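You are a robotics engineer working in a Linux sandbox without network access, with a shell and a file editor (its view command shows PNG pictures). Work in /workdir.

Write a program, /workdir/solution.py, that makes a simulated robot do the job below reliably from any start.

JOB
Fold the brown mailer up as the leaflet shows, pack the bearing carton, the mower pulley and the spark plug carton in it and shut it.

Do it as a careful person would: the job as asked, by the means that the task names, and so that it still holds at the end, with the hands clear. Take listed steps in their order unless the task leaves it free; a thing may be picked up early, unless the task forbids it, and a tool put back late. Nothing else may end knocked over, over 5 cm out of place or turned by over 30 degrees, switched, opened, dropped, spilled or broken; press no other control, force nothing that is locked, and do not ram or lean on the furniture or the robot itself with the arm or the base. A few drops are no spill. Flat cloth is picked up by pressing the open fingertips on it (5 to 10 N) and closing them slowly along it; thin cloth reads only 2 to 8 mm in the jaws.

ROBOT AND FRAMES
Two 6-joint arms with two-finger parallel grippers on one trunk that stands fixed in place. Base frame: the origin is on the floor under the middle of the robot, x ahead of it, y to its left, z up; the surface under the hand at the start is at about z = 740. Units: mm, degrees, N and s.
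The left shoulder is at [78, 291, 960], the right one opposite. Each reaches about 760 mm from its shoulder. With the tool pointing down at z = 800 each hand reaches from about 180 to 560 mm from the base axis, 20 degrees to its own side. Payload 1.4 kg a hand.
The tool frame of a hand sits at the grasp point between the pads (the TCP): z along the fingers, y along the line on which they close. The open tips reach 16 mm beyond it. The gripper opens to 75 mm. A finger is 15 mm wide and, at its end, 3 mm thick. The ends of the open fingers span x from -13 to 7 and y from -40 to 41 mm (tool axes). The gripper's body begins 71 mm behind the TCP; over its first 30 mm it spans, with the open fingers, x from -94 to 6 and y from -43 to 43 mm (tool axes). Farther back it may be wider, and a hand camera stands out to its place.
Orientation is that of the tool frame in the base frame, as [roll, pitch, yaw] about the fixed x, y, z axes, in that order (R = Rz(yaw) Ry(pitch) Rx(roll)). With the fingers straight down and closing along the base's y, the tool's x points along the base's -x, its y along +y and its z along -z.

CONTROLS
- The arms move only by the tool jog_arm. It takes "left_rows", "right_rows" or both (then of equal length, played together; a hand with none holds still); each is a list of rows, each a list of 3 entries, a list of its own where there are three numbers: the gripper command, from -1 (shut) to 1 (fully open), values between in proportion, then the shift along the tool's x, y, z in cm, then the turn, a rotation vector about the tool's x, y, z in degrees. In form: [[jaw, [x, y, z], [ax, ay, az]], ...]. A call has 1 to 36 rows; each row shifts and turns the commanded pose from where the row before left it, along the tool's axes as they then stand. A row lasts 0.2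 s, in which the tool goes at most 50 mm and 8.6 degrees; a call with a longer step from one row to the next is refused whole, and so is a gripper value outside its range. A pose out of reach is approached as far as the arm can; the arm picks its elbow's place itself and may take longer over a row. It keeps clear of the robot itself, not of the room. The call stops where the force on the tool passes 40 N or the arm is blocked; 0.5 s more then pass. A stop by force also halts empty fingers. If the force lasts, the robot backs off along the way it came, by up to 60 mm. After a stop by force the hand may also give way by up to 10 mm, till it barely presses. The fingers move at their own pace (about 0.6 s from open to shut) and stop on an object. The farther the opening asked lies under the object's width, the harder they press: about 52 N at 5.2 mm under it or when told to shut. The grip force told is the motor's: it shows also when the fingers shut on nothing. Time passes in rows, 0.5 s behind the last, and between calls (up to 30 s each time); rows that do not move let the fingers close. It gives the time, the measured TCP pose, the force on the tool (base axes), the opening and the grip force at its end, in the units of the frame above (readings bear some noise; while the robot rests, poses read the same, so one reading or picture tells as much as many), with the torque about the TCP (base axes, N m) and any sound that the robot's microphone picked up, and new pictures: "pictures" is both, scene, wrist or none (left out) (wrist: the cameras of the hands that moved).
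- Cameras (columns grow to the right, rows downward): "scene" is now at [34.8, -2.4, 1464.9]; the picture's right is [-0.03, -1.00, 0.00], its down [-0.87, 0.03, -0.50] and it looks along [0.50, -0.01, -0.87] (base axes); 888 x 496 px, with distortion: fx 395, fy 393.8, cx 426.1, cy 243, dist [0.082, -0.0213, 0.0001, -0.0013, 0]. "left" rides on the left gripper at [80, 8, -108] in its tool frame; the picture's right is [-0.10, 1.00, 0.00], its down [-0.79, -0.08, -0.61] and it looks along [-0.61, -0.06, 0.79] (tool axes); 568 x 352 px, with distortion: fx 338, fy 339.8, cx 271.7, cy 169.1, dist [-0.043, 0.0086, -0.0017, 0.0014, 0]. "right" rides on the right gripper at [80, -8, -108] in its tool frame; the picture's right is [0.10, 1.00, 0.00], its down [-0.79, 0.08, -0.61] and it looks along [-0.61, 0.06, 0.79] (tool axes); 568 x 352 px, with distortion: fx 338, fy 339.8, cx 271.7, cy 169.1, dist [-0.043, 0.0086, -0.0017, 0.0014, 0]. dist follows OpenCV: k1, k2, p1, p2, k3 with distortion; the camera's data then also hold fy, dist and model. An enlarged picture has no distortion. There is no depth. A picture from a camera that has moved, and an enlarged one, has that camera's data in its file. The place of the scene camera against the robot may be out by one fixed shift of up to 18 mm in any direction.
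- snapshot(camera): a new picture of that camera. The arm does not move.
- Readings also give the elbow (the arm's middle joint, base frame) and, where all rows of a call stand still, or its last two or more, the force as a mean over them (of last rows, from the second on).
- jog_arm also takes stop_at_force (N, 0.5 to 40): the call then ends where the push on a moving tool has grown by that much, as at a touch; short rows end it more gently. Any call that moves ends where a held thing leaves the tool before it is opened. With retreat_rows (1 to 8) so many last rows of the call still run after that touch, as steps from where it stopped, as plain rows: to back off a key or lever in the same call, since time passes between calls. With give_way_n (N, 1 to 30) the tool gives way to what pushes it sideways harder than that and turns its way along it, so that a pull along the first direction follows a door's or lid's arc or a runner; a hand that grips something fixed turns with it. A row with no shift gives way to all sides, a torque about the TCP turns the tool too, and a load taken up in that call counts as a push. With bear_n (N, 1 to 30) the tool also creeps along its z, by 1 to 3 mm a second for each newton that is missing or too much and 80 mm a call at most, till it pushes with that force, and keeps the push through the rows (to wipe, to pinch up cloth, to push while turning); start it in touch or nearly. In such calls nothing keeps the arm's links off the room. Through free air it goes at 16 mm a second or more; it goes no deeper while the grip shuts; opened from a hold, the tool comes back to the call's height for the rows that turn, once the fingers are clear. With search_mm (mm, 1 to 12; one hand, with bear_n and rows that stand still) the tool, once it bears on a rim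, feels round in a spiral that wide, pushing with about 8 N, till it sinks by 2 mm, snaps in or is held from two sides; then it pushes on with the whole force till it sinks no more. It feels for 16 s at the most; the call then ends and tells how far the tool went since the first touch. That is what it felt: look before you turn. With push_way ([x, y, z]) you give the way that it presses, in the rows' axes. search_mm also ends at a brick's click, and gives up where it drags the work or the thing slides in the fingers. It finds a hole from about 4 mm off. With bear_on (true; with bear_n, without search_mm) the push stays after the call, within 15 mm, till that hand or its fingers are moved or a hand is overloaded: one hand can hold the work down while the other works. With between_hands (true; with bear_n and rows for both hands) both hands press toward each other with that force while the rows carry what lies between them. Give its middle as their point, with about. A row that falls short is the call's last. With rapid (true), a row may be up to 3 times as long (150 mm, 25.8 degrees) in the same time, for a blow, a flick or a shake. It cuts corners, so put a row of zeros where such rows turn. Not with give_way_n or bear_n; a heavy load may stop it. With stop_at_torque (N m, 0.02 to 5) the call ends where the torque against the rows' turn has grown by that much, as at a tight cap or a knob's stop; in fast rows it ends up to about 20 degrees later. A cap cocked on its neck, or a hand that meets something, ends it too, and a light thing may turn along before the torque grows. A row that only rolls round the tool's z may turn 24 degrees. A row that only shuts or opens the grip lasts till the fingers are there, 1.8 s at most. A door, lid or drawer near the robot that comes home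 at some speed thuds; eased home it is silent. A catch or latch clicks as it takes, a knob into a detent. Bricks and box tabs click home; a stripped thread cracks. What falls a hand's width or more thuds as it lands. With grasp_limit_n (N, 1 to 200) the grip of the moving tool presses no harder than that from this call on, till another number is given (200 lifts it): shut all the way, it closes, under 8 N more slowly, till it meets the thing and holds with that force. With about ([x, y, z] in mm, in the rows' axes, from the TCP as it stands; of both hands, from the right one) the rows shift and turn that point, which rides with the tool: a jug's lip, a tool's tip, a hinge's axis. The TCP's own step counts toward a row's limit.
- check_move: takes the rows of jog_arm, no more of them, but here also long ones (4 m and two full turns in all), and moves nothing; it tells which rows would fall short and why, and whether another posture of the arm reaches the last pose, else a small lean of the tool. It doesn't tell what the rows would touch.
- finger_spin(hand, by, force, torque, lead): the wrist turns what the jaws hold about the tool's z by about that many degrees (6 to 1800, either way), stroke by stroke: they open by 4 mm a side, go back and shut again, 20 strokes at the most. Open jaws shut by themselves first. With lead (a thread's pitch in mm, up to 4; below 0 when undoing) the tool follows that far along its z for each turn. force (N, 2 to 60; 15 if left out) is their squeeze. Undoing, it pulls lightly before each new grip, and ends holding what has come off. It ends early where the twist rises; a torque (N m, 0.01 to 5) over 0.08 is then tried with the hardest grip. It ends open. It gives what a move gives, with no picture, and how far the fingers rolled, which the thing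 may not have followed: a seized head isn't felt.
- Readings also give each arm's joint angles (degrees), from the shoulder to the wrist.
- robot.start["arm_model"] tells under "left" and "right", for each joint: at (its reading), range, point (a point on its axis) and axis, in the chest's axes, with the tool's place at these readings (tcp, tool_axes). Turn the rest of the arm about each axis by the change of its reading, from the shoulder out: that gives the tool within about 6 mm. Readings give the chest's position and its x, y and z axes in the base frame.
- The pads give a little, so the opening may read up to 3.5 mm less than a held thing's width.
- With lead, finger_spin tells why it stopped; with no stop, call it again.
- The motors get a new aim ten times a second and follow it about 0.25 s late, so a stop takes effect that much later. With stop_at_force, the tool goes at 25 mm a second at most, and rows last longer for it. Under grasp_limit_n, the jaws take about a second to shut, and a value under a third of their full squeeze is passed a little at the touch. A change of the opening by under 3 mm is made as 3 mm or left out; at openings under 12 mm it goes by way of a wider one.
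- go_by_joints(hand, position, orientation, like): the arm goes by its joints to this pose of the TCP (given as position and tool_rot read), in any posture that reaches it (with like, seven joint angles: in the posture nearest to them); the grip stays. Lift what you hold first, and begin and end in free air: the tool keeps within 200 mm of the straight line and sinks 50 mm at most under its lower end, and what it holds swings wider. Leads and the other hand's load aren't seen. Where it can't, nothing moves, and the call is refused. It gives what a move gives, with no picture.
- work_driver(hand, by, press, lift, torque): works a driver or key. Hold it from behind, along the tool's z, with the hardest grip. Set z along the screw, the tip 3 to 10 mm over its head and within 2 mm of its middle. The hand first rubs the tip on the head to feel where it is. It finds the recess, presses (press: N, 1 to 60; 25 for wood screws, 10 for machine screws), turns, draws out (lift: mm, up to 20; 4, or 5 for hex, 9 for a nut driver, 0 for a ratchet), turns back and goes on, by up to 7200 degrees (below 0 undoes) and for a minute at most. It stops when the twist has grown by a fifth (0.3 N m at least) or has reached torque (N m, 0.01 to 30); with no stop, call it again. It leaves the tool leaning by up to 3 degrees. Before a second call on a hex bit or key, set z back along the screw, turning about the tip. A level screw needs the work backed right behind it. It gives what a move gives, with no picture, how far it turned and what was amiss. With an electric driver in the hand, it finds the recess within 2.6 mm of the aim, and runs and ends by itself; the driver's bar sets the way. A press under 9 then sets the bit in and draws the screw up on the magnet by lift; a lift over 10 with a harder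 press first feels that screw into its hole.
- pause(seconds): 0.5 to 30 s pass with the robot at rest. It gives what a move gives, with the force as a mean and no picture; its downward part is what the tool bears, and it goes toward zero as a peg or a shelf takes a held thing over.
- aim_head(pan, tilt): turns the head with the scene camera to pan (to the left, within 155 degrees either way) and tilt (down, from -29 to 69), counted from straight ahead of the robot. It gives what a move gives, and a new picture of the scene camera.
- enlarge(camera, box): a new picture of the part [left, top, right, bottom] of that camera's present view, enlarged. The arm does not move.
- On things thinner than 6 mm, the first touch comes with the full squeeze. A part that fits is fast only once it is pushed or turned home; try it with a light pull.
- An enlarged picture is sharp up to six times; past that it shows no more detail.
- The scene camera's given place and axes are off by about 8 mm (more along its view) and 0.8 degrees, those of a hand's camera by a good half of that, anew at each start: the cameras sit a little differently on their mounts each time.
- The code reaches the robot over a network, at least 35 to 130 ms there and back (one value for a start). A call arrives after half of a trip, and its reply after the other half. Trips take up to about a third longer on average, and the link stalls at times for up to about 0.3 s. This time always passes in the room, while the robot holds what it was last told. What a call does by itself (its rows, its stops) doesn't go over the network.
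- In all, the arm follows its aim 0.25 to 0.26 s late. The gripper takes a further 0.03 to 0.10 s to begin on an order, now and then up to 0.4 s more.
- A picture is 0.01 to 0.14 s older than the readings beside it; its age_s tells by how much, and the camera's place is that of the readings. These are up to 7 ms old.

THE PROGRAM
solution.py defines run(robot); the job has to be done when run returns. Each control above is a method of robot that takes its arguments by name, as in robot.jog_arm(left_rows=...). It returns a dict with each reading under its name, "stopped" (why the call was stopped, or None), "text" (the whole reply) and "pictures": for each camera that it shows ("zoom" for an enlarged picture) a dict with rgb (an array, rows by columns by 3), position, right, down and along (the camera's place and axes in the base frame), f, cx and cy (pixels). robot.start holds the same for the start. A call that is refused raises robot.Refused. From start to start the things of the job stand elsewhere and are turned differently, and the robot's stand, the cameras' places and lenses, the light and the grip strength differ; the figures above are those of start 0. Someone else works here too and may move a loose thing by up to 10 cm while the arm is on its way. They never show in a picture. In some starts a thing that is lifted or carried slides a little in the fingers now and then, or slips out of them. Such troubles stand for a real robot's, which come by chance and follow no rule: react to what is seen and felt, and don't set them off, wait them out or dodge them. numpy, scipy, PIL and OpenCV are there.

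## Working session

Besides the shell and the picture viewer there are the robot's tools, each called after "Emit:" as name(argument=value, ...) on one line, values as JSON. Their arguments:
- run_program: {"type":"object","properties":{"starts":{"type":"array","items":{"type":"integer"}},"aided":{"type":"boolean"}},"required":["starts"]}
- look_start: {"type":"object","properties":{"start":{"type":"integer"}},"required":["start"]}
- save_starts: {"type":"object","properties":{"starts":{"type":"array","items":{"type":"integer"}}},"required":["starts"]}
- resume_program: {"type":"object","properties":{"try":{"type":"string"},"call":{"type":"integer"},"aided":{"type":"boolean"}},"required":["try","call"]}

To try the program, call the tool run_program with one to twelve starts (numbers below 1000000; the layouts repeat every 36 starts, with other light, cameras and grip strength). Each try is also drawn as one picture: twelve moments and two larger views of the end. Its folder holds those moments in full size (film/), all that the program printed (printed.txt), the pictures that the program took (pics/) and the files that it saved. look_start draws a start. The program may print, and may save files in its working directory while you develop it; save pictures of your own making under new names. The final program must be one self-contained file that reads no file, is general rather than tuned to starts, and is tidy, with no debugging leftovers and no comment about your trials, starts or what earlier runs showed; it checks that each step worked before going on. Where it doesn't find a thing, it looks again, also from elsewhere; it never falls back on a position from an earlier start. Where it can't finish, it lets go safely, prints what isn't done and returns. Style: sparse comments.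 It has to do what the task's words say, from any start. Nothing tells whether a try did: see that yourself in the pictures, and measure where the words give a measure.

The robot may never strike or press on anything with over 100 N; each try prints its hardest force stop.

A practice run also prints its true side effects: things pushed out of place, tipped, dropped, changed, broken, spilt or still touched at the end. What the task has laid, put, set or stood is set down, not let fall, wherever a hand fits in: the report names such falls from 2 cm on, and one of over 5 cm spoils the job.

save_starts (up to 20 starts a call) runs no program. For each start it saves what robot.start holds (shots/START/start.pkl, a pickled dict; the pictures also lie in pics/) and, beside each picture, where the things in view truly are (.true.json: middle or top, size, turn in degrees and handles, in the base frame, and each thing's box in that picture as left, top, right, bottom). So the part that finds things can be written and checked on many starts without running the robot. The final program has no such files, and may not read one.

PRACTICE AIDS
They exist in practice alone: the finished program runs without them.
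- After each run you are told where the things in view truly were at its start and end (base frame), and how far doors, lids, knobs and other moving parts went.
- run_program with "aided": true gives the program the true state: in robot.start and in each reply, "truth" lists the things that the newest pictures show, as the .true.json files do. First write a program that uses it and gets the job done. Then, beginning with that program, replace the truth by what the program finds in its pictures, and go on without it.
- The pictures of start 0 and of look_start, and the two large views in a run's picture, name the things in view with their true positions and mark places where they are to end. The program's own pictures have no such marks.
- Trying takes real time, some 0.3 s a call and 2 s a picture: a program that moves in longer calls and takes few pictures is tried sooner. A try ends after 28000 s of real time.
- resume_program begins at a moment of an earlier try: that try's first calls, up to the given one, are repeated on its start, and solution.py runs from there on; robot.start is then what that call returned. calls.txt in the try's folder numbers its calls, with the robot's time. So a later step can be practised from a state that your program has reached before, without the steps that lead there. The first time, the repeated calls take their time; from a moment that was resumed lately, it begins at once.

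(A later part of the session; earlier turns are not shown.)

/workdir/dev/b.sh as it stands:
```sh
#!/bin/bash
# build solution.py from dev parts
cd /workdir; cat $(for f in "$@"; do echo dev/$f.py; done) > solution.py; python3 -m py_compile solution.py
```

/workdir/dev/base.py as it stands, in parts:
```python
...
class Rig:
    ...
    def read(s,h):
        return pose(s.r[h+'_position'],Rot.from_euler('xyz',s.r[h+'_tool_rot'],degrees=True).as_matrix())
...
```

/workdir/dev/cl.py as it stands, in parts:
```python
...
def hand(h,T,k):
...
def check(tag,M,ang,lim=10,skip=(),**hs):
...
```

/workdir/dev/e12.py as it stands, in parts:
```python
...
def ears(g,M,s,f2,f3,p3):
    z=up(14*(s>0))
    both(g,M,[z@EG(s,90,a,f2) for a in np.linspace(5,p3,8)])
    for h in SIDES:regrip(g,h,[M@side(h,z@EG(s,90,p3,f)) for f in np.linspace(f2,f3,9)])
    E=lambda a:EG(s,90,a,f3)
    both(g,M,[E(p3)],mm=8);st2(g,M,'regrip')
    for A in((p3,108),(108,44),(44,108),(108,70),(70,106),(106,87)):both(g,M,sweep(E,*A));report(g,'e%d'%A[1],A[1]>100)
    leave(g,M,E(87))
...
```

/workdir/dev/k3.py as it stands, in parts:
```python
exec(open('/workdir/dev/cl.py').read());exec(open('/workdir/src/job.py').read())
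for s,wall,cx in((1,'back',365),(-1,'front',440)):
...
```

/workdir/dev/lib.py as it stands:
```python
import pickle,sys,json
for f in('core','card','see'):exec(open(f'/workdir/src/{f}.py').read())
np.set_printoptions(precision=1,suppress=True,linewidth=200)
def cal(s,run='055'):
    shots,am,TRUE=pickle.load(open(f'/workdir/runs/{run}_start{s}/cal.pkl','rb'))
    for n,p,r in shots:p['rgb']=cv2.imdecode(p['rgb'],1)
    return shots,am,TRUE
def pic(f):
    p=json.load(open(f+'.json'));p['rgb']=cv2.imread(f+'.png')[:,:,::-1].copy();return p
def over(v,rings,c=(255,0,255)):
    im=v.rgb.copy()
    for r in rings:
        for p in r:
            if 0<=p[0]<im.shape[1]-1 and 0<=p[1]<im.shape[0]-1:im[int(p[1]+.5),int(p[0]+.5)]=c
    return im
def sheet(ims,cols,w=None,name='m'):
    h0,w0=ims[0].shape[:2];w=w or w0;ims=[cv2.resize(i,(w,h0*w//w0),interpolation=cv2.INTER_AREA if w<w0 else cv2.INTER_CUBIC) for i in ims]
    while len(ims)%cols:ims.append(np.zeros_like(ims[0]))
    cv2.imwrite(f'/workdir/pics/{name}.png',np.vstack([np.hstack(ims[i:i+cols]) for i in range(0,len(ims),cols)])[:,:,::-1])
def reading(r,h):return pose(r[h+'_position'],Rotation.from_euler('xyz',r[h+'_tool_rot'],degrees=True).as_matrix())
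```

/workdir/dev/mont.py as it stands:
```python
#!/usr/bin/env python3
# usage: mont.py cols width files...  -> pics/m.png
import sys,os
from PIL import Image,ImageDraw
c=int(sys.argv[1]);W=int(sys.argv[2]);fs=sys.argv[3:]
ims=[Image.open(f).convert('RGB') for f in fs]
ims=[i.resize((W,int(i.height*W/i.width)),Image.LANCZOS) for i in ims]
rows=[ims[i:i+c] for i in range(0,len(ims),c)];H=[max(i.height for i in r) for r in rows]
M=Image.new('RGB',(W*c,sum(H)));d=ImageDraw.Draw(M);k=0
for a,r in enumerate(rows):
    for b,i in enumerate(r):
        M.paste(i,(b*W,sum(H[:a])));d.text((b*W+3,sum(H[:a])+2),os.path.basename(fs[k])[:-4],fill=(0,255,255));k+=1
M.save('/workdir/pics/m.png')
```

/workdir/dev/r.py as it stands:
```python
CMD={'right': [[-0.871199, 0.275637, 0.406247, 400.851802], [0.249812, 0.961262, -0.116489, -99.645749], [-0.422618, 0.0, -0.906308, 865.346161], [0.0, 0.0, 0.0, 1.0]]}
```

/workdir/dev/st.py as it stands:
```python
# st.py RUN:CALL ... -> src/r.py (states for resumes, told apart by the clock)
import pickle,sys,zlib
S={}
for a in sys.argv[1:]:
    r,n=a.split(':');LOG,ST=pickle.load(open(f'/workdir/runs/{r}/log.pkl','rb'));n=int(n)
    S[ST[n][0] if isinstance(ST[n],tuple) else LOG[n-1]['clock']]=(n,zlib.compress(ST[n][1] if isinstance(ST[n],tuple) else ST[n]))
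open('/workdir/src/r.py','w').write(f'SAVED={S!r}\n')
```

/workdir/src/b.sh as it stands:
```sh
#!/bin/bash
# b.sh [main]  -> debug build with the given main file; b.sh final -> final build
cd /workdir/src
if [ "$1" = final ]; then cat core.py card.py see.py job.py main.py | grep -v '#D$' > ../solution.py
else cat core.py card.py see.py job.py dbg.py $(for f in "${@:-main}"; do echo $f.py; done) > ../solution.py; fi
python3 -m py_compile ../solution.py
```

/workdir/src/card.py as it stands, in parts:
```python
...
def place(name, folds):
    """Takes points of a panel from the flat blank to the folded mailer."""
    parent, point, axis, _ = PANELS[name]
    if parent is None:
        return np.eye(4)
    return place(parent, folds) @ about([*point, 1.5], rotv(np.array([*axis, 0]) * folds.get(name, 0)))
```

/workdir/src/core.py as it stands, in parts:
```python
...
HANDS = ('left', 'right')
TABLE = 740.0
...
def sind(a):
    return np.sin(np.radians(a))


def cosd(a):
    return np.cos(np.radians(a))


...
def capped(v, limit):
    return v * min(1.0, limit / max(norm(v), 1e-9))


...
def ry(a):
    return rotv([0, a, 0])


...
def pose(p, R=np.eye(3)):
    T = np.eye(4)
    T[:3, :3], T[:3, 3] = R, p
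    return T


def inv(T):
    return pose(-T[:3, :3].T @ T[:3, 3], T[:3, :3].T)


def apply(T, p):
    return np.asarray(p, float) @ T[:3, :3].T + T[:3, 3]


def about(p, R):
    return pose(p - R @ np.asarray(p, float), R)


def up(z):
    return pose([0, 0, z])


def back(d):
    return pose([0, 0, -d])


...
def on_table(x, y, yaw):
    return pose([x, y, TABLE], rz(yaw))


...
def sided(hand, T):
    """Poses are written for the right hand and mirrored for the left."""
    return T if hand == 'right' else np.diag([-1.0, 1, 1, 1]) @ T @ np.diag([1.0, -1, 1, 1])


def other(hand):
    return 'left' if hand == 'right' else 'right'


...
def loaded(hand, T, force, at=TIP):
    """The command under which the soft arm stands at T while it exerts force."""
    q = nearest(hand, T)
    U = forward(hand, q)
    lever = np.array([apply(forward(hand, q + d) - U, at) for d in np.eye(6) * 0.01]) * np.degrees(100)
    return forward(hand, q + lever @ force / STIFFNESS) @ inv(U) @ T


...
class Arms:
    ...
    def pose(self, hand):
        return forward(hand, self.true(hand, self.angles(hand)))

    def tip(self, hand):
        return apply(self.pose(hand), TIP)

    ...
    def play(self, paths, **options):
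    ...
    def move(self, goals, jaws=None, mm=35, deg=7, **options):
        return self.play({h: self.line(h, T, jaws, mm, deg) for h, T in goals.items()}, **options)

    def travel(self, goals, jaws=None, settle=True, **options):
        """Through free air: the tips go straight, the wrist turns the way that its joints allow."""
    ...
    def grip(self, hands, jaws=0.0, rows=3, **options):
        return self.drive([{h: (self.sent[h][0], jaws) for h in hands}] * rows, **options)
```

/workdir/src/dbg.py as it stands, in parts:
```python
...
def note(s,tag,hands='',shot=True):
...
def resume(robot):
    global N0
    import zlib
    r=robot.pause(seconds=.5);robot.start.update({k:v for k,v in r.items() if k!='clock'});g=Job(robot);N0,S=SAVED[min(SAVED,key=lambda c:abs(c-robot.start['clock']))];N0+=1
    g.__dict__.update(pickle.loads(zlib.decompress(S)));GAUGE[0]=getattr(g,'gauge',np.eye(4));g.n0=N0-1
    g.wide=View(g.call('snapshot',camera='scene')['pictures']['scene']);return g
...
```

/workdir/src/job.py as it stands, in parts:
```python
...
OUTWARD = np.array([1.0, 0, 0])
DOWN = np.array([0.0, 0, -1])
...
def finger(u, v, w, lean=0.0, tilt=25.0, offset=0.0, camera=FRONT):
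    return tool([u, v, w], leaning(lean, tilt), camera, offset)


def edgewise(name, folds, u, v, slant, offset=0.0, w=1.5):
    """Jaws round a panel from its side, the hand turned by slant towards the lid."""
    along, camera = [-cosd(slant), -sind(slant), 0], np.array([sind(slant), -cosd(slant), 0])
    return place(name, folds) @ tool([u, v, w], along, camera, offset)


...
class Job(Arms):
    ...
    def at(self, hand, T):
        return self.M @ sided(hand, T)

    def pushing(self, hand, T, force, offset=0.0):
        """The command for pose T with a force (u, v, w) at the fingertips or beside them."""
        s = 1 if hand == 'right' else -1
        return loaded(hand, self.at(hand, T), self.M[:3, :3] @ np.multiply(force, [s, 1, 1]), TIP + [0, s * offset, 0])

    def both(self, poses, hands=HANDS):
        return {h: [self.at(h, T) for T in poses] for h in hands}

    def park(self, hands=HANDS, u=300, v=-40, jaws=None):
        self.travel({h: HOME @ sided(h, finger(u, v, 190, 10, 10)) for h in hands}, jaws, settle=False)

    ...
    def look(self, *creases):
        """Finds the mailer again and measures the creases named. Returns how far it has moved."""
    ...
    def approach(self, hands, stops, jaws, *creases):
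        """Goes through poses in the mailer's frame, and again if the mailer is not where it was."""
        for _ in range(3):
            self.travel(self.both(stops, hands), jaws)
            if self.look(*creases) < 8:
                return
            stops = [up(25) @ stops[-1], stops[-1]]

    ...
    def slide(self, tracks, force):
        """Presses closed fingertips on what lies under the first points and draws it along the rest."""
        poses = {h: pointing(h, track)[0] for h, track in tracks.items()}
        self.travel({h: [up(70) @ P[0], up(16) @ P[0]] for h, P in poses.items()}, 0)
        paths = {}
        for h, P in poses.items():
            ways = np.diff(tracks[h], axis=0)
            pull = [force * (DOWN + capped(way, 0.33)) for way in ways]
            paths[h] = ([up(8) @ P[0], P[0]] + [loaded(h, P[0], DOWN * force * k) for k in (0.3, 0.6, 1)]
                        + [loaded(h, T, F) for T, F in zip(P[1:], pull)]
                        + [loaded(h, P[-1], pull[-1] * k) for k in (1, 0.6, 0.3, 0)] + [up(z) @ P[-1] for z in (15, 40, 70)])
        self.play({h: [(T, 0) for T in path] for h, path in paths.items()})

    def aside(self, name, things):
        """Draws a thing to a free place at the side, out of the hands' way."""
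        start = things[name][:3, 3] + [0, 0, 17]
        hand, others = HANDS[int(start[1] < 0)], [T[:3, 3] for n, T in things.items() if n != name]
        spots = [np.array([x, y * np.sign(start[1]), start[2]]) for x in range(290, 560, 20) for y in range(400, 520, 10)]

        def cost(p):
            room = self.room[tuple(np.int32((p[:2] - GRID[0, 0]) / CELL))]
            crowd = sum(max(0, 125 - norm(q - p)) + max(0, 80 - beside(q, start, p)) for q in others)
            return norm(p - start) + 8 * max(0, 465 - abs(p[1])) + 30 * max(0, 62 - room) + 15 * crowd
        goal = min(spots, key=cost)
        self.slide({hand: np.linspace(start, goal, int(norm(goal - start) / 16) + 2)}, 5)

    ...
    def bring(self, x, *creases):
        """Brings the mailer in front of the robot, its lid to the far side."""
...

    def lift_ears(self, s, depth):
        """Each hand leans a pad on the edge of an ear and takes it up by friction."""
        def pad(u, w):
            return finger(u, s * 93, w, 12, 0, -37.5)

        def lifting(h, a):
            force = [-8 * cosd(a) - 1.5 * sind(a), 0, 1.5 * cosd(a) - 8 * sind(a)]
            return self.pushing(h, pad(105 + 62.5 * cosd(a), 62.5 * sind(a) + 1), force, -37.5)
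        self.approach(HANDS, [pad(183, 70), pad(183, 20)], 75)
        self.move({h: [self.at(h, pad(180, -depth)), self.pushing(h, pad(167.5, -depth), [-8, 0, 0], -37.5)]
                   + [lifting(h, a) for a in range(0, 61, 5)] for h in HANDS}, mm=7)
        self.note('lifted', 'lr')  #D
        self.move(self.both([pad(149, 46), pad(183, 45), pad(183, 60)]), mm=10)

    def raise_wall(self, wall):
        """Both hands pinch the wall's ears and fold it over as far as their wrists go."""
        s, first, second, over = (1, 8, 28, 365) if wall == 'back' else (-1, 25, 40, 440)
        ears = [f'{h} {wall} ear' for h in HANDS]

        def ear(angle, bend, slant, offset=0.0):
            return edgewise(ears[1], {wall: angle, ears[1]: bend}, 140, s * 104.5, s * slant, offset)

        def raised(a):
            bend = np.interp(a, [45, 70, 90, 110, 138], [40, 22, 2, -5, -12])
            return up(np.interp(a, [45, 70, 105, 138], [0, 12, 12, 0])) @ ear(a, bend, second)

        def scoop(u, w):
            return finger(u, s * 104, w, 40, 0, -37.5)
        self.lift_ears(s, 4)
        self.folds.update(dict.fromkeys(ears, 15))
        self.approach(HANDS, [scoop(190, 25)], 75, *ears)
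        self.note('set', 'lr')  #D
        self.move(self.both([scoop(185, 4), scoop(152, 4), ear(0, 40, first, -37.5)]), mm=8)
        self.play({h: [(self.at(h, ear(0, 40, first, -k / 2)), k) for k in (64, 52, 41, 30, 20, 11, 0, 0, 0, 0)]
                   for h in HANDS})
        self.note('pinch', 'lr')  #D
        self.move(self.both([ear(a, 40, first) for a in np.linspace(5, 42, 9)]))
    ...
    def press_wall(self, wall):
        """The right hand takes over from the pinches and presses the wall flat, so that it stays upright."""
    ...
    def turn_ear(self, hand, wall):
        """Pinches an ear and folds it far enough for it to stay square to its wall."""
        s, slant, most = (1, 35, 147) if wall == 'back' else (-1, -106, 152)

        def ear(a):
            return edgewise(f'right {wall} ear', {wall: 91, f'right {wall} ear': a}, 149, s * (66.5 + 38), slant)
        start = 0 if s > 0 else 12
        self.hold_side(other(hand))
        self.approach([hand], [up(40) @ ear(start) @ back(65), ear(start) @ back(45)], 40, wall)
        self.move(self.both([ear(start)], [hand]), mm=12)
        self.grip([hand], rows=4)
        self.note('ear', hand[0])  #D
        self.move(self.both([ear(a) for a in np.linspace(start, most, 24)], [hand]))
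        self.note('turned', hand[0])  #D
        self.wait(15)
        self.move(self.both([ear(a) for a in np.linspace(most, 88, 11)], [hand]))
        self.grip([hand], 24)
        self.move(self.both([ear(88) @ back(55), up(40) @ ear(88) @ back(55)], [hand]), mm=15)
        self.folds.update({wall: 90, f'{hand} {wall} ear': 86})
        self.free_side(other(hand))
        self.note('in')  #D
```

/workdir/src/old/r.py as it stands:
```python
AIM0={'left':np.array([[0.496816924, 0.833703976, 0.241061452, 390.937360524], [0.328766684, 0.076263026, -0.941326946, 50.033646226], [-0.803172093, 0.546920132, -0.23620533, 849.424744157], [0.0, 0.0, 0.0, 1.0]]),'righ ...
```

```bash
cd /workdir; cat dev/base.py dev/ops.py | head -170
```

```text
import pickle,re
LOG=[]
SIDES=('left','right')
np.set_printoptions(precision=1,suppress=True,linewidth=200)
def lerp(A,B,t):
    return pose(A[:3,3]+t*(B[:3,3]-A[:3,3]),A[:3,:3]@rotv(t*rvec(A[:3,:3].T@B[:3,:3])))
class Rig:
    def __init__(s,robot):
        s.robot=robot;s.r=robot.start
        s.cmd={h:s.read(h) for h in SIDES};s.jaw={h:s.r[h+'_grip_width']/37.5-1 for h in SIDES}
        s.cmd.update({h:np.array(T) for h,T in globals().get('CMD',{}).items()})
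    def read(s,h):
        return pose(s.r[h+'_position'],Rot.from_euler('xyz',s.r[h+'_tool_rot'],degrees=True).as_matrix())
    def call(s,name,**k):
        s.r={**s.r,**getattr(s.robot,name)(**k)}
        x=[l for l in s.r['text'].split('\n') if l and not l.startswith(('left_','right_','clock','chest','head pan')) and 'cx and cy' not in l and 'joints allow' not in l and l!='taken' and not l.startswith('stops so far')]
        if x:print('   >>',' | '.join(x))
        if name in('jog_arm','pause'):LOG.append((dict(s.cmd),{k:v for k,v in s.r.items() if k not in('pictures','text')}));pickle.dump(LOG,open('log.pkl','wb'))
        return s.r
    def play(s,paths,**k):
        n=max(len(p) for p in paths.values());first={h:(s.cmd[h],s.jaw[h]) for h in paths}
        for i in range(0,n,36):
            a={}
            for h,p in paths.items():
                p=p+[p[-1]]*(n-len(p));rows=[]
                for T,j in p[i:i+36]:
                    D=inv(s.cmd[h])@T;rows.append([float(j),(D[:3,3]/10).tolist(),rvec(D[:3,:3]).tolist()]);s.cmd[h]=T;s.jaw[h]=j
                a[h+'_rows']=rows
            kk=dict(k)
            if i+36<n:kk.pop('pictures',None)
            s.call('jog_arm',**a,**kk)
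            if s.r['stopped'] and 'left the tool' in s.r['stopped']:
                k0=i+int(re.search(r'row (\d+)',s.r['stopped'])[1])-1;rest={}
                for h,p in paths.items():
                    s.cmd[h]=s.read(h);q=p[min(k0,len(p)-1):]
                    rest[h]=(s.line(h,[q[0][0]],q[0][1],20),q[1:])
                for h in SIDES:
                    if h not in paths:C=s.cmd[h];s.cmd[h]=s.read(h);rest[h]=(s.line(h,[C],None,20),[])
                m=max(len(a) for a,b in rest.values())
                return s.play({h:a+[a[-1]]*(m-len(a))+b for h,(a,b) in rest.items()},**k)
            if s.r['stopped'] or 'out of reach' in s.r['text']:
                print('STOP',s.r['stopped'])
                m=re.search(r'can: rows? (\d+)',s.r['text'])
                for h,p in paths.items():
                    if m and not s.r['stopped']:
                        k=i+int(m[1])-1;k-=(h+' hand out of reach') in s.r['text']
                        s.cmd[h],s.jaw[h]=p[min(k,len(p)-1)] if k>=0 else first[h]
                    else:s.cmd[h]=s.read(h)
                if s.r['stopped']:s.cmd={h:s.read(h) for h in SIDES}
                break
        return s.r
    def line(s,h,Ts,jaw=None,mm=35,deg=8,start=None):
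        A=s.cmd[h] if start is None else start;out=[];jaw=s.jaw[h] if jaw is None else jaw
        for B in Ts:
            n=max(1,int(np.ceil(max(np.linalg.norm(B[:3,3]-A[:3,3])/mm,np.linalg.norm(rvec(A[:3,:3].T@B[:3,:3]))/deg))))
            out+=[(lerp(A,B,(i+1)/n),jaw) for i in range(n)];A=B
        return out
    def go(s,left=None,right=None,jaw=None,mm=35,deg=8,**k):
        P={}
        for h,T in zip(SIDES,(left,right)):
            if T is not None:P[h]=s.line(h,T if isinstance(T,list) else [T],jaw,mm,deg)
        return s.play(P,**k)
    def show(s,tag='',hs=SIDES):
        for h in hs:
            T=s.read(h);C=s.cmd[h]
            print(tag,h[0],'t%.1f'%s.r['clock'],'p',T[:3,3],'err',T[:3,3]-C[:3,3],rvec(T[:3,:3]@C[:3,:3].T),'F',np.array(s.r[h+'_ft_force']),'w',s.r[h+'_grip_width'])
def lean(t,f=0):return [-sind(t)*cosd(f),sind(f),-cosd(t)*cosd(f)]
R=lambda p,t=12,f=0:tl(p,lean(t,f),[0,-1,0],-37.5)
def both(g,M,Ts,**k):g.go(left=[M@mir(T) for T in Ts],right=[M@T for T in Ts],**k)
def edge_cmd(a,r,N,Ft=1.5):
    F=np.array([-N*cosd(a)-Ft*sind(a),-N*sind(a)+Ft*cosd(a)])/[.27,.45]
    return r*cosd(a)+F[0],r*sind(a)+F[1]+3
def lift_pair(g,M,c,r,v,N=8,t=12,f=0,top=60):
    e=c+r
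    def P(a):
        x,w=edge_cmd(a,r,N);return R([c+x,v,w],t,f)
    both(g,M,[R([e+15,v,70],t,f),R([e+15,v,20],t,f)],jaw=1);at2(g,M,R([e+15,v,20],t,f))
    both(g,M,[R([e+12,v,-4],t,f),R([e-N/.27,v,-4],t,f)]+[P(a) for a in range(0,top+1,5)],mm=7);report(g,'up')
    both(g,M,[R([c+r*cosd(top-5)+8,v,r*sind(top-5)-5],t,f),R([e+15,v,45],t,f),R([e+15,v,60],t,f)],mm=10);report(g,'pair')
def drag(g,M,W):
    P=lambda w:tl([80,0,w],lean(20,10),[0,-1,0])
    both(g,M,[P(80),P(25)],jaw=-1);both(g,M,[P(-8)],mm=8)
    q=np.r_[TIP,1];tips=lambda:np.array([(g.read(h)@q)[:2] for h in SIDES]);a=tips()
    D=W@inv(M);goal=a@D[:2,:2].T+D[:2,3]
    g.go(left=W@mir(P(-8)),right=W@P(-8),mm=12,deg=3)
    e=goal-tips();print('drag err',e.ravel())
    g.go(left=pose([*e[0],0])@g.cmd['left'],right=pose([*e[1],0])@g.cmd['right'],mm=6);print('drag err',(goal-tips()).ravel())
    g.go(**{h:[pose([*(g.read(h)[:2,3]-g.cmd[h][:2,3]),z])@g.cmd[h] for z in (12,70)] for h in SIDES},mm=15);report(g,'dragged')
def hold(g,h,T,n=14):
    g.go(**{h:[pose([0,0,12])@T,pose([0,0,-3])@T]},mm=7,jaw=-1)
    U=g.read(h);U=pose([0,0,U[2,3]-T[2,3]])@T
    g.go(**{h:loaded(h,U,[0,0,-n],TIP)},mm=8,deg=2)
def unhold(g,h,T):
    g.go(**{h:[T,pose([0,0,60])@T]},mm=15,deg=3)
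def grip(g,h,T,side,k0=1,k1=0,**k):
    g.play({h:[(T@pose([0,side*37.5*c,0]),2*c-1) for c in list(np.linspace(k0,k1,6)[1:])+[k1]*2]},**k)
def EG(s,th,ph,f,y=0,u=139,h=38):
    n='bear' if s>0 else 'fear';ang={'back' if s>0 else 'front':th,n+'R':ph}
    return place(n+'R',ang)@tl([u,s*(66.5+h),1.5],[-cosd(f),-s*sind(f),0],[s*sind(f),-cosd(f),0],y)
def side(h,T):return T if h=='right' else mir(T)
def st2(g,M,tag,shot=True):
    q=np.r_[TIP,1];o=''
    for h in SIDES:
        T=g.read(h);C=g.cmd[h];o+=' %s e%s r%s w%.0f'%(h[0],(M[:3,:3].T@((T-C)@q)[:3]).round(),(M[:3,:3].T@rvec(T[:3,:3]@C[:3,:3].T)).round(),g.r[h+'_grip_width'])
    report(g,tag+o.replace('.','').replace('  ',' ')+' |',shot)
def settle(g,want,n=2,gain=.8):
    for _ in range(n):
        P={}
        for h,T in want.items():
            U=g.read(h);C=g.cmd[h];dp=T[:3,3]-U[:3,3];dr=rvec(T[:3,:3]@U[:3,:3].T)
            if np.linalg.norm(dp)>1.5 or np.linalg.norm(dr)>1.2:P[h]=pose(C[:3,3]+gain*dp,rotv(gain*dr)@C[:3,:3])
        if not P:break
        g.go(**P)
    g.cmd.update(want)
def shut(g,hs,jaw=-1,n=3,**k):g.play({h:[(g.cmd[h],jaw)]*n for h in hs},**k)
def at2(g,M,T):settle(g,{h:M@side(h,T) for h in SIDES})
def ang(g,M=None):
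    T=truth(g);M=mframe(g) if M is None else M;A={}
    nm={'front wall':'front','back wall':'back','lid':'lid','tuck flap':'tuck'}
    for s,S in(('left','L'),('right','R')):nm.update({s+' front ear':'fear'+S,s+' back ear':'bear'+S,s+' lid wing':'wing'+S,s+' outer wall':'outer'+S,s+' wall top':'top'+S,s+' inner wall':'inner'+S})
    return {nm[n]:t['now'] for n,t in T.items() if n in nm and 'now' in t}
```

View /workdir/start0/pics/000_scene.png

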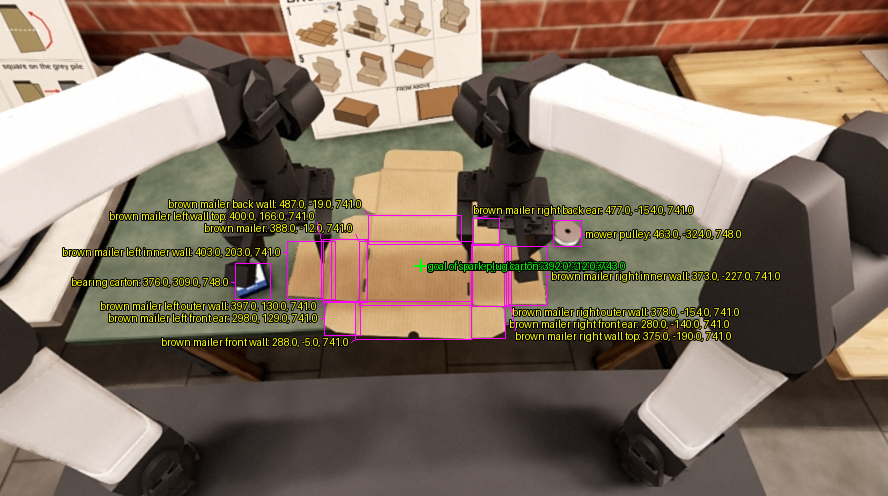

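```bash
cd /workdir; cat > dev/k4.py <<'EOF'
exec(open('/workdir/dev/cl.py').read());exec(open('/workdir/src/job.py').read())
s,wall=-1,'front';ears=['left front ear','right front ear']
def ear(angle,bend,slant,offset=0.0):return edgewise(ears[1],{wall:angle,ears[1]:bend},140,s*104.5,s*slant,offset)
for B in(75,91):
  F={'back':B}
  for cx,a,b,f in((455,0,40,25),(455,42,40,25),(455,42,40,40),(455,85,7,40),(440,110,-5,40),(440,138,-12,40)):
    T=up(np.interp(a,[45,70,105,138],[0,12,12,0]))@ear(a,b,f)
    check(f'B{B} a{a}',on_table(cx,0,-90),{**F,wall:a,ears[1]:b},skip=('front ear',),right=(T,3))
  check(' out',on_table(440,0,-90),{**F,wall:138},skip=('front ear',),right=(T@back(50),20))
  def on_wall(a, clear=0.0):return finger(*apply(place(wall, {wall: a}), [50, s * 114.5, -clear]), 18, 18, camera=OUTWARD)
  for a,T in((136,finger(210,s*60,130,25,5,camera=OUTWARD)),(136,up(60)@on_wall(136,15)),(140,on_wall(140)),(177,on_wall(177)),(110,on_wall(110))):
    check(' press'+str(a),on_table(440,0,-90),{**F,wall:a},skip=('front',),right=(T,0))
for cx in(400,440):
 M=on_table(cx,0,-90);print(cx)
 for wall,s,sl,aa in(('back',1,35,(0,20,88,147)),('front',-1,-106,(0,12,88,152))):
  for a in aa:
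    F={'back':91,'front':91,f'right {wall} ear':a};T=edgewise(f'right {wall} ear',F,149,s*104.5,sl)
    check(wall+str(a),M,F,skip=(wall+' ear',),right=(T,3))
    if a<10:check('  app',M,F,right=(up(40)@T@back(65),40));check('  app',M,F,right=(T@back(45),40))
    if a==88:check('  out',M,F,right=(up(40)@T@back(55),24))
EOF
python3 dev/k4.py
```

```text
B75 a0 R m21(q3) 
B75 a42 R m37(q5) 
B75 a42 R m47(q5) 
B75 a85 R m32(q5) 
B75 a110 R m18(q6) 
B75 a138 R m7(q6) body/table 6
 out R m8(q4) 
 press136 R m35(q6) 
 press136 R m61(q3) 
 press140 R m57(q3) 
 press177 R m59(q3) f+/table 3, f-/table 4
 press110 R m54(q3) 
B91 a0 R m21(q3) 
B91 a42 R m37(q5) 
B91 a42 R m47(q5) 
B91 a85 R m32(q5) 
B91 a110 R m18(q6) 
B91 a138 R m7(q6) body/table 6, cam/rw 9
 out R m8(q4) 
 press136 R m35(q6) 
 press136 R m61(q3) 
 press140 R m57(q3) 
 press177 R m59(q3) f+/table 3, f-/table 4
 press110 R m54(q3) 
400
back0 R m26(q5) f+/rw 7, f-/rw 7, body/rw 7
  app R m18(q6) 
  app R m22(q6) 
back20 R m34(q5) body/rw 10
back88 R m30(q3) 
  out R m26(q3) 
back147 R m0(q6) body/lid -1, cam/front -1
front0 R m-6(q6) 
  app R m-9(q6) 
  app R m-8(q6) 
front12 R m6(q6) 
front88 R m58(q4) 
  out R m39(q4) 
front152 R m59(q4) f+/front 3
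440
back0 R m26(q5) f+/rw 7, f-/rw 7, body/rw 7
  app R m18(q6) 
  app R m22(q6) 
back20 R m33(q5) body/rw 10
back88 R m38(q3) 
  out R m32(q3) 
back147 R m6(q6) body/lid -1, cam/front -1
front0 R m-3(q6) 
  app R m-6(q6) 
  app R m-5(q6) 
front12 R m10(q6) 
front88 R m54(q4) 
  out R m37(q4) 
front152 R m54(q4) f+/front 3
```

```bash
cd /workdir; python3 - <<'EOF'
s=open('src/job.py').read()
s=s.replace("force = [-8 * cosd(a) - 1.5 * sind(a), 0, 1.5 * cosd(a) - 8 * sind(a)]","force = [-push * cosd(a) - 1.5 * sind(a), 0, 1.5 * cosd(a) - push * sind(a)]")
s=s.replace("def lift_ears(self, s, depth):","def lift_ears(self, s, push, depth):").replace("[-8, 0, 0], -37.5)]","[-push, 0, 0], -37.5)]").replace("self.lift_ears(s, 4)","self.lift_ears(s, 12, 4)")
open('src/job.py','w').write(s)
EOF
cat > src/m3.py <<'EOF'
def run(robot):
    g=resume(robot)
    try:
        g.bring(455,'back');g.note('far')
        for h in HANDS:g.turn_ear(h,'back')
        g.look('back');g.note('ears')
        g.raise_wall('front');g.press_wall('front');g.look('back');g.note('front')
        for h in HANDS:g.turn_ear(h,'front')
        g.park();g.look('back');g.note('walls')
    except Failed as e:print('FAILED',e);g.note('end')
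EOF
python3 dev/st.py 057_start7:111 057_start12:180; src/b.sh r m3; ls runs | tail -8; tail -3 runs/057_start7/calls.txt
```

```text
056_start8
057_start1
057_start12
057_start6
057_start7
058_start1
059_start6
060_start12
109 147.8 s jog_arm
110 148.0 s enlarge
111 148.1 s snapshot
```

Emit:
resume_program(try="057_start7", call=111, aided=true)

```text
start 7: the program ran to its end; ended at 292 s after 86 calls; force stops 0; side effects: none; picture: runs/061_start7/film.png
truly, at the start (base frame, mm): brown mailer middle [367.0, -46.0, 741.0], turned -90.0 degrees; bearing carton middle [418.0, 270.0, 748.0], turned 34.0 degrees; brown mailer inside top [371.0, -46.0, 743.0], turned -90.0 degrees; mower pulley middle [452.0, -342.0, 748.0], turned -23.0 degrees; spark plug carton middle [492.0, 403.0, 749.0], turned -170.0 degrees; brown mailer left inner wall middle [368.0, 169.0, 741.0], turned to 0.0 degrees (shut 90.0, open 0.0); brown mailer right front ear middle [268.0, -180.0, 741.0], turned to -0.0 degrees (shut 90.0, open 0.0); brown mailer right outer wall middle [367.0, -188.0, 741.0], turned to 0.0 degrees (shut 90.0, open 0.0); brown mailer front wall middle [268.0, -45.0, 741.0], turned to 0.0 degrees (shut 90.0, open 0.0); brown mailer left wall top middle [368.0, 133.0, 741.0], turned to 0.0 degrees (shut 90.0, open 0.0); brown mailer right wall top middle [366.0, -225.0, 741.0], turned to 0.0 degrees (shut 90.0, open 0.0); brown mailer left outer wall middle [368.0, 96.0, 741.0], turned to 0.0 degrees (shut 90.0, open 0.0); brown mailer left front ear middle [269.0, 90.0, 741.0], turned to -0.0 degrees (shut 90.0, open 0.0); brown mailer right inner wall middle [366.0, -261.0, 741.0], turned to 0.0 degrees (shut 90.0, open 0.0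); brown mailer right back ear middle [465.0, -181.0, 741.0], turned to 0.0 degrees (shut 90.0, open 0.0); brown mailer back wall middle [467.0, -46.0, 741.0], turned to -0.0 degrees (shut 90.0, open 0.0)
truly, at the end (base frame, mm): brown mailer middle [447.0, 9.0, 742.0], turned -90.0 degrees; bearing carton middle [374.0, 471.0, 748.0], turned 66.0 degrees; brown mailer inside top [451.0, 9.0, 743.0], turned -90.0 degrees; mower pulley middle [463.0, -457.0, 748.0], turned -39.0 degrees; spark plug carton middle [498.0, 475.0, 749.0], turned -163.0 degrees; brown mailer right front ear middle [348.0, -126.0, 742.0], turned to 0.1 degrees (shut 90.0, open 0.0); brown mailer left front ear middle [348.0, 144.0, 742.0], turned to 1.0 degrees (shut 90.0, open 0.0); brown mailer right wall top middle [446.0, -170.0, 742.0], turned to -0.1 degrees (shut 90.0, open 0.0); brown mailer left wall top middle [447.0, 188.0, 742.0], turned to 0.7 degrees (shut 90.0, open 0.0); brown mailer right outer wall middle [446.0, -133.0, 742.0], turned to 0.0 degrees (shut 90.0, open 0.0); brown mailer left outer wall middle [447.0, 151.0, 742.0], turned to 0.0 degrees (shut 90.0, open 0.0); brown mailer left inner wall middle [447.0, 224.0, 742.0], turned to 0.5 degrees (shut 90.0, open 0.0); brown mailer right inner wall middle [446.0, -206.0, 742.0], turned to 0.0 degrees (shut 90.0, open 0.0); brown mailer right back ear middle [491.0, -97.0, 779.0], turned to 87.6 degrees (shut 90.0, open 0.0); brown mailer left back ear middle [491.0, 115.0, 779.0], turned to 87.9 degrees (shut 90.0, open 0.0); brown mailer front wall middle [347.0, 9.0, 742.0], turned to -0.1 degrees (shut 90.0, open 0.0)
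truly, parts that move: brown mailer left inner wall turns from 90 (shut) to 0 (open) degrees: 0 at the start, 0 to 0.6 on the way, 0.5 at the end; brown mailer right front ear turns from 90 (shut) to 0 (open) degrees: -0 at the start, -2.4 to 0.5 on the way, 0.1 at the end; brown mailer right outer wall turns from 90 (shut) to 0 (open) degrees: 0 at the start, -1.6 to 0.5 on the way, 0 at the end; brown mailer front wall turns from 90 (shut) to 0 (open) degrees: 0 at the start, -2.5 to 0.9 on the way, -0.1 at the end; brown mailer left wall top turns from 90 (shut) to 0 (open) degrees: 0 at the start, -0.1 to 0.8 on the way, 0.7 at the end; brown mailer right wall top turns from 90 (shut) to 0 (open) degrees: 0 at the start, -0.1 to 0.6 on the way, -0.1 at the end; brown mailer left outer wall turns from 90 (shut) to 0 (open) degrees: 0 at the start, -2.2 to 0.9 on the way, 0 at the end; brown mailer left front ear turns from 90 (shut) to 0 (open) degrees: -0 at the start, -3.6 to 1 on the way, 1 at the end
  saw 366,-3,-91 e1,0,0 0.95 back=87/-99
  saw 376,1,-93 e0,-46,-1 0.09 back=85/-99
  saw 421,-1,-91 e1,-1,0 0.92 back=82/-99
  saw 431,-1,-90 e0,0,0 0.91 back=81/-99
  saw 438,0,-90 e0,-1,0 0.90 back=81/-99
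  saw 441,0,-90 e0,0,0 0.89 back=81/-99
  saw 444,0,-90 e0,-1,0 0.91 back=81/-99
far #142 186s (0,1,0,0/0) lbe=-3 rbe=-4
  saw 444,0,-90 e0,-1,0 0.89 back=81/-99
ear #151 199s (0,5,0,-1/0) L[-149,69,43 e0,3,4 w2] back=91 lbe=2 lw=-4
turned #153 204s (-1,7,1,-2/0) L[-64,47,45 e4,5,6 w2] lbe=147 lw=-1
in #159 228s (-1,10,0,-2/0) back=86 lbe=88
  saw 453,1,-92 e0,0,0 0.90 back=85/86
  saw 453,1,-92 e0,0,0 0.90 back=85/86
ear #171 244s (0,1,1,0/0) R[149,65,40 e0,0,1 w2] back=91 rbe=0
turned #173 250s (0,3,1,1/0) R[65,44,40 e-3,3,1 w2] lid=-10 rbe=147 rw=126
in #179 273s (2,7,0,0/0) back=87 rbe=88 rw=75
  saw 460,0,-92 e0,-1,0 0.74 back=85/87
ears #181 273s (0,1,0,0/0)
  saw 460,-1,-92 e0,-1,0 0.73
lifted #187 285s (4,-10,24,0/10) L[-122,-101,37 e-56,-11,-17 w75] R[127,-104,40 e61,-16,-16 w75] front=-2 lfe=-4
  saw 447,-1,-92 e0,-1,0 0.55 lfe=9/1 rfe=8/0
  saw 447,-2,-92 e0,-1,0 0.57 lfe=7/1 rfe=7/0
  saw 447,-2,-92 e0,-1,0 0.56 lfe=7/1 rfe=8/0
FAILED the mailer was lost from sight
end #197 291s (1,-11,1,0/0) lfe=1
```

```bash
cd /workdir; ls runs/061_start7/pics | tr '\n' ' '; ls runs/061_start7/film
```

```text
133_scene.json 133_scene.png 135_scene.json 135_scene.png 136_zoom.json 136_zoom.png 142_zoom.json 142_zoom.png 143_zoom.json 143_zoom.png 144_zoom.json 144_zoom.png 149_zoom.json 149_zoom.png 155_zoom.json 155_zoom.png 161_zoom.json 161_zoom.png 166_zoom.json 166_zoom.png 167_scene.json 167_scene.png 173_zoom.json 173_zoom.png 177_scene.json 177_scene.png 179_scene.json 179_scene.png 186_scene.json 186_scene.png 192_zoom.json 192_zoom.png 196_zoom.json 196_zoom.png 199_scene.json 199_scene.png 201_scene.json 201_scene.png 208_scene.json 208_scene.png 209_zoom.json 209_zoom.png 210_scene.json 210_scene.png 214_zoom.json 214_zoom.png 216_scene.json 216_scene.png 221_zoom.json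 221_zoom.png 222_zoom.json 222_zoom.png 223_zoom.json 223_zoom.png 224_zoom.json 224_zoom.png 225_zoom.json 225_zoom.png 226_scene.json 226_scene.png 00_0s.png
01_26s.png
02_47s.png
03_72s.png
04_97s.png
05_125s.png
06_148s.png
07_179s.png
08_204s.png
09_244s.png
10_273s.png
11_292s.png
```

```bash
cd /workdir; tail -2 runs/061_start7/calls.txt; cd runs/061_start7/pics; python3 ../../../dev/mont.py 2 700 192_zoom.png 199_scene.png 201_scene.png 216_scene.png
```

```text
196 292.1 s enlarge
197 292.2 s snapshot
```

View /workdir/pics/m.png

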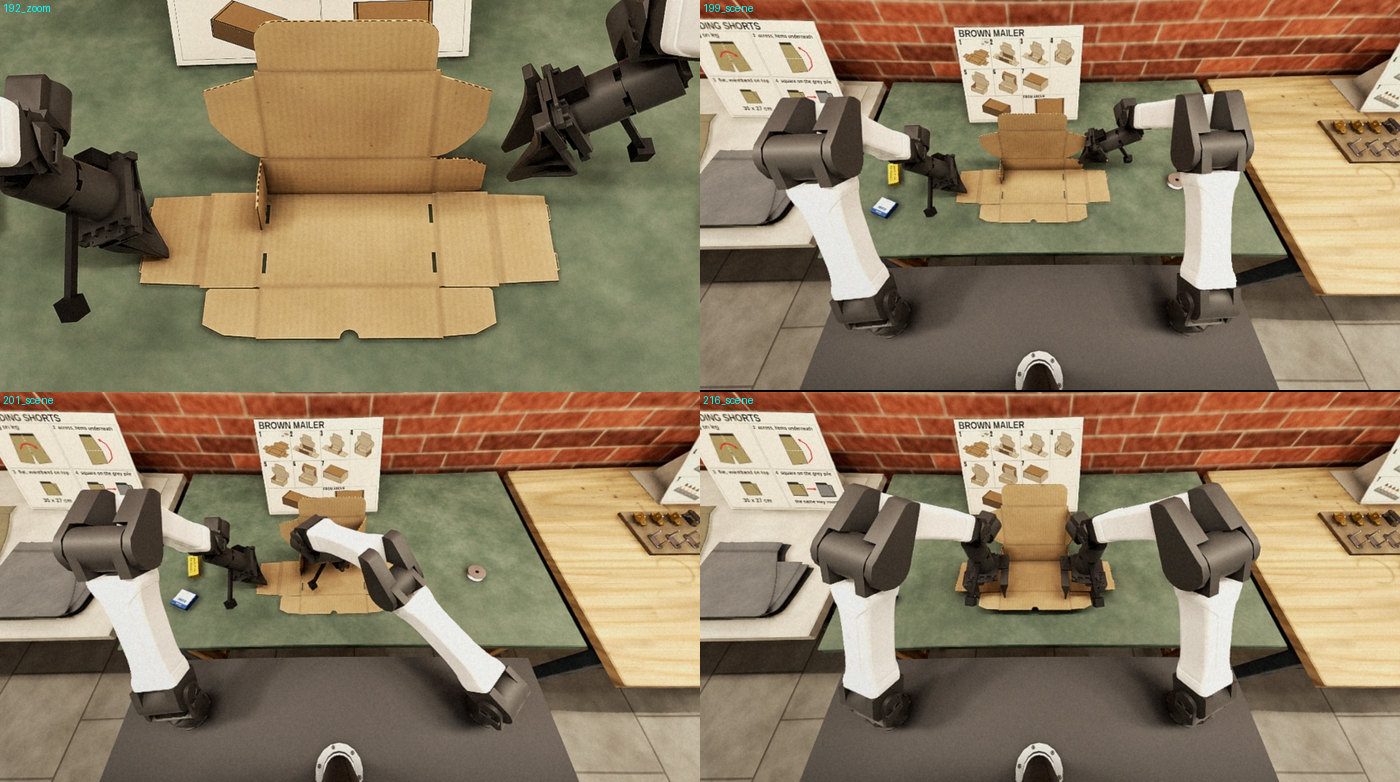

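```bash
cd /workdir
python3 - <<'EOF'
s=open('src/job.py').read()
a=s.index("    def lift_ears(");b=s.index("    def raise_wall(")
s=s[:a]+'''    def lift_ears(self, s, push, depth):
        """Each hand leans a pad on the edge of an ear and takes it up by friction; its other fingertip keeps the wall down."""
        def pad(u, w, lean=10):
            return finger(u, s * 93, w, lean, 0, -37.5)

        def lifting(h, a):
            force = [-push * cosd(a) - 1.5 * sind(a), 0, 1.5 * cosd(a) - push * sind(a)]
            lean = np.interp(a, [0, 15, 22, 45], [10, -10, -10, 10])
            return self.pushing(h, pad(105 + 62.5 * cosd(a), 62.5 * sind(a) - 1, lean), force, -37.5)
        self.approach(HANDS, [pad(183, 70), pad(183, 20)], 75)
        self.move({h: [self.at(h, pad(180, -depth)), self.pushing(h, pad(167.5, -depth), [-push, 0, 0], -37.5)]
                   + [lifting(h, a) for a in range(0, 21, 4)] for h in HANDS}, mm=7)
        self.note('buckled', 'lr')  #D
        self.move({h: [lifting(h, a) for a in range(25, 61, 5)] for h in HANDS}, mm=7)
        self.note('lifted', 'lr')  #D
        self.move(self.both([pad(149, 46), pad(183, 45), pad(183, 60)]), mm=10)

'''+s[b:]
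s=s.replace("s, slant, most = (1, 35, 147) if wall == 'back' else (-1, -106, 152)","s, slant, u, most = (1, 32, 155, 147) if wall == 'back' else (-1, -106, 149, 152)").replace("a}, 149, s * (66.5 + 38), slant)","a}, u, s * 104, slant)")
a=s.index("            pull = [force");b=s.index("    def aside(")
s=s[:s.index("        paths = {}\n        for h, P in poses.items():")]+'''        pulls = {h: force * (DOWN + capped(track[-1] - track[-2], 0.33)) for h, track in tracks.items()}
        self.play({h: [(T, 0) for T in [up(8) @ P[0], P[0]] + [loaded(h, P[0], DOWN * force * k) for k in (0.3, 0.6, 1)]
                       + [loaded(h, T, force * (DOWN + capped(way, 0.33))) for T, way in zip(P[1:], np.diff(tracks[h], axis=0))]]
                   for h, P in poses.items()})
        lags = {h: pose(capped((track[-1] - self.tip(h)) * [1, 1, 0], 20)) for h, track in tracks.items()}
        self.move({h: lags[h] @ loaded(h, P[-1], pulls[h]) for h, P in poses.items()}, mm=8)
        self.move({h: [self.pose(h), up(70) @ self.pose(h)] for h in poses}, mm=15, deg=4)

'''+s[b:]
s+='''
    # ------------------------------------------------------------ side walls

    def hold_box(self, hand):
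        """Pinches what stands at one side, two ears or a finished wall, and presses it down. Returns the hand's pose."""
        self.approach([hand], [astride(110, 125), astride(110, 82)], 50)
        self.move(self.both([astride(110, 23)], [hand]), mm=12)
        self.play({hand: [(self.at(hand, astride(u, 23)), k) for u, k in np.linspace((110, 50), (105, 12), 5)]})
        self.grip([hand], rows=4)
        self.note('astride', hand[0])  #D
        self.move({hand: self.pushing(hand, astride(105, 17), 12 * DOWN)}, mm=5)
        self.note('down', hand[0])  #D
        return astride(105, self.tip(hand)[2] - TABLE)

    def carry_box(self, hand, held, goal):
        self.move({hand: [up(4) @ self.at(hand, held), up(4) @ goal @ sided(hand, held)]}, mm=12, deg=4)
        self.M = goal
        self.move({hand: self.at(hand, held)})

    def free_box(self, hand, held):
        self.move({hand: self.at(hand, held)}, mm=10, deg=3)
        self.grip([hand], 32)
        self.move(self.both([astride(105, 115)], [hand]), mm=20)

    def roll_side(self, hand, held):
        """Raises a side, rolls its inner wall over the ears and squeezes it to the outer one."""
        holder = other(hand)

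        def upper(u, w, k, force):
            return self.pushing(hand, finger(u, 0, w, 58, 25, k / 2), force, k / 2), k

        def raising(a, r, k):
            return upper(108.2 + r * cosd(a) + 3 * sind(a), 1.5 + r * sind(a) - 3 * cosd(a), k, [-2.3 * sind(a), 0, 2.3 * cosd(a)])

        def bending(a, r, force):
            return upper(108.2 - r * sind(a) + 2 * cosd(a), 68.6 + r * cosd(a) + 2 * sind(a), 68,
                         [-force * cosd(a), 0, -force * sind(a)])

        def clasping(w, lean, k, down, inward):
            return self.pushing(hand, finger(111, 0, w, lean, 25, -k / 2), [-inward, 0, -down], -k / 2), k
        self.approach([hand], [finger(285, 0, 70, 58), finger(275, 0, 11, 58)], 0)
        self.move({holder: self.at(holder, about([108, 0, 0], ry(9)) @ held)}, mm=6, deg=2)
        self.move(self.both([finger(228, 0, 11, 58)], [hand]), mm=12)
        self.note('under', 'lr')  #D
        T = self.at(holder, held)
        self.move({holder: [T, loaded(holder, T, 20 * DOWN, apply(inv(T), self.at(holder, pose([60, 0, 0]))[:3, 3]))]}, mm=6, deg=2)
        self.note('press', 'lr')  #D
        self.play({hand: [raising(a, 122, 0) for a in np.linspace(6, 45, 11)]
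                   + [raising(*x) for x in np.linspace((48, 122, 6), (90, 118, 68), 12)]})
        self.note('90', hand[0])  #D
        self.play({hand: [bending(*x) for x in [(0, 50, 3.5), (0, 50, 5), *np.linspace((4, 50, 6), (43, 48, 6), 9)]]})
        self.note('top', hand[0])  #D
        keys = np.array([(46, 58, 68, 4, 6), (48, 28, 56, 6, 6), (46, 0, 44, 6, 6), (20, 0, 42, 9, 4), (20, 0, 9, 3, 0)])
        for a, b in zip(keys, keys[1:]):
            self.play({hand: [clasping(*x) for x in np.linspace(a, b, 10)]})
            self.note('roll', hand[0])  #D
        self.grip([hand])
        self.note('shut', hand[0])  #D
        self.play({hand: [(self.at(hand, finger(118, 0, 22, 0, 25, -13)), 26)] * 3})
        self.move(self.both([finger(122, 0, 24, 0, 25, -17), finger(122, 0, 95, 0, 25, -17)], [hand]), 34, mm=15)
        self.note('open', hand[0])  #D

    def latch_side(self, hand):
        """Presses the top of the double wall till its tabs click into the floor."""
        self.travel(self.both([finger(103, 0, 88)], [hand]), 0)
        self.move({hand: [self.at(hand, finger(103, 0, 68)), self.pushing(hand, finger(103, 0, 70), 16 * DOWN)]}, mm=6)
        self.note('apex', hand[0])  #D
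        self.move(self.both([finger(103, 0, 70), finger(103, 0, 115)], [hand]), mm=15)
        self.folds.update({hand + ' outer': 90, hand + ' top': 90, hand + ' inner': 90, 'back': 90, 'front': 90})
'''
s=s.replace('''def edgewise(''','''def astride(u, w):
    return finger(u, 3, w, 0, 27)


def edgewise(''')
open('src/job.py','w').write(s)
EOF
cat > src/m3.py <<'EOF'
def run(robot):
    g=resume(robot)
    try:
        for h in HANDS:g.turn_ear(h,'back')
        g.look('back');g.note('ears')
        g.raise_wall('front');g.press_wall('front');g.look('back');g.note('front')
        for h in HANDS:g.turn_ear(h,'front')
        g.park();g.look('back');g.note('walls')
    except Failed as e:print('FAILED',e);g.note('end')
EOF
python3 dev/st.py 061_start7:142; src/b.sh r m3; grep -n "lags" -B8 -A4 src/job.py | head -30
```

```text
176-    def slide(self, tracks, force):
177-        """Presses closed fingertips on what lies under the first points and draws it along the rest."""
178-        poses = {h: pointing(h, track)[0] for h, track in tracks.items()}
179-        self.travel({h: [up(70) @ P[0], up(16) @ P[0]] for h, P in poses.items()}, 0)
180-        pulls = {h: force * (DOWN + capped(track[-1] - track[-2], 0.33)) for h, track in tracks.items()}
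181-        self.play({h: [(T, 0) for T in [up(8) @ P[0], P[0]] + [loaded(h, P[0], DOWN * force * k) for k in (0.3, 0.6, 1)]
182-                       + [loaded(h, T, force * (DOWN + capped(way, 0.33))) for T, way in zip(P[1:], np.diff(tracks[h], axis=0))]]
183-                   for h, P in poses.items()})
184:        lags = {h: pose(capped((track[-1] - self.tip(h)) * [1, 1, 0], 20)) for h, track in tracks.items()}
185:        self.move({h: lags[h] @ loaded(h, P[-1], pulls[h]) for h, P in poses.items()}, mm=8)
186-        self.move({h: [self.pose(h), up(70) @ self.pose(h)] for h in poses}, mm=15, deg=4)
187-
188-    def aside(self, name, things):
189-        """Draws a thing to a free place at the side, out of the hands' way."""
```

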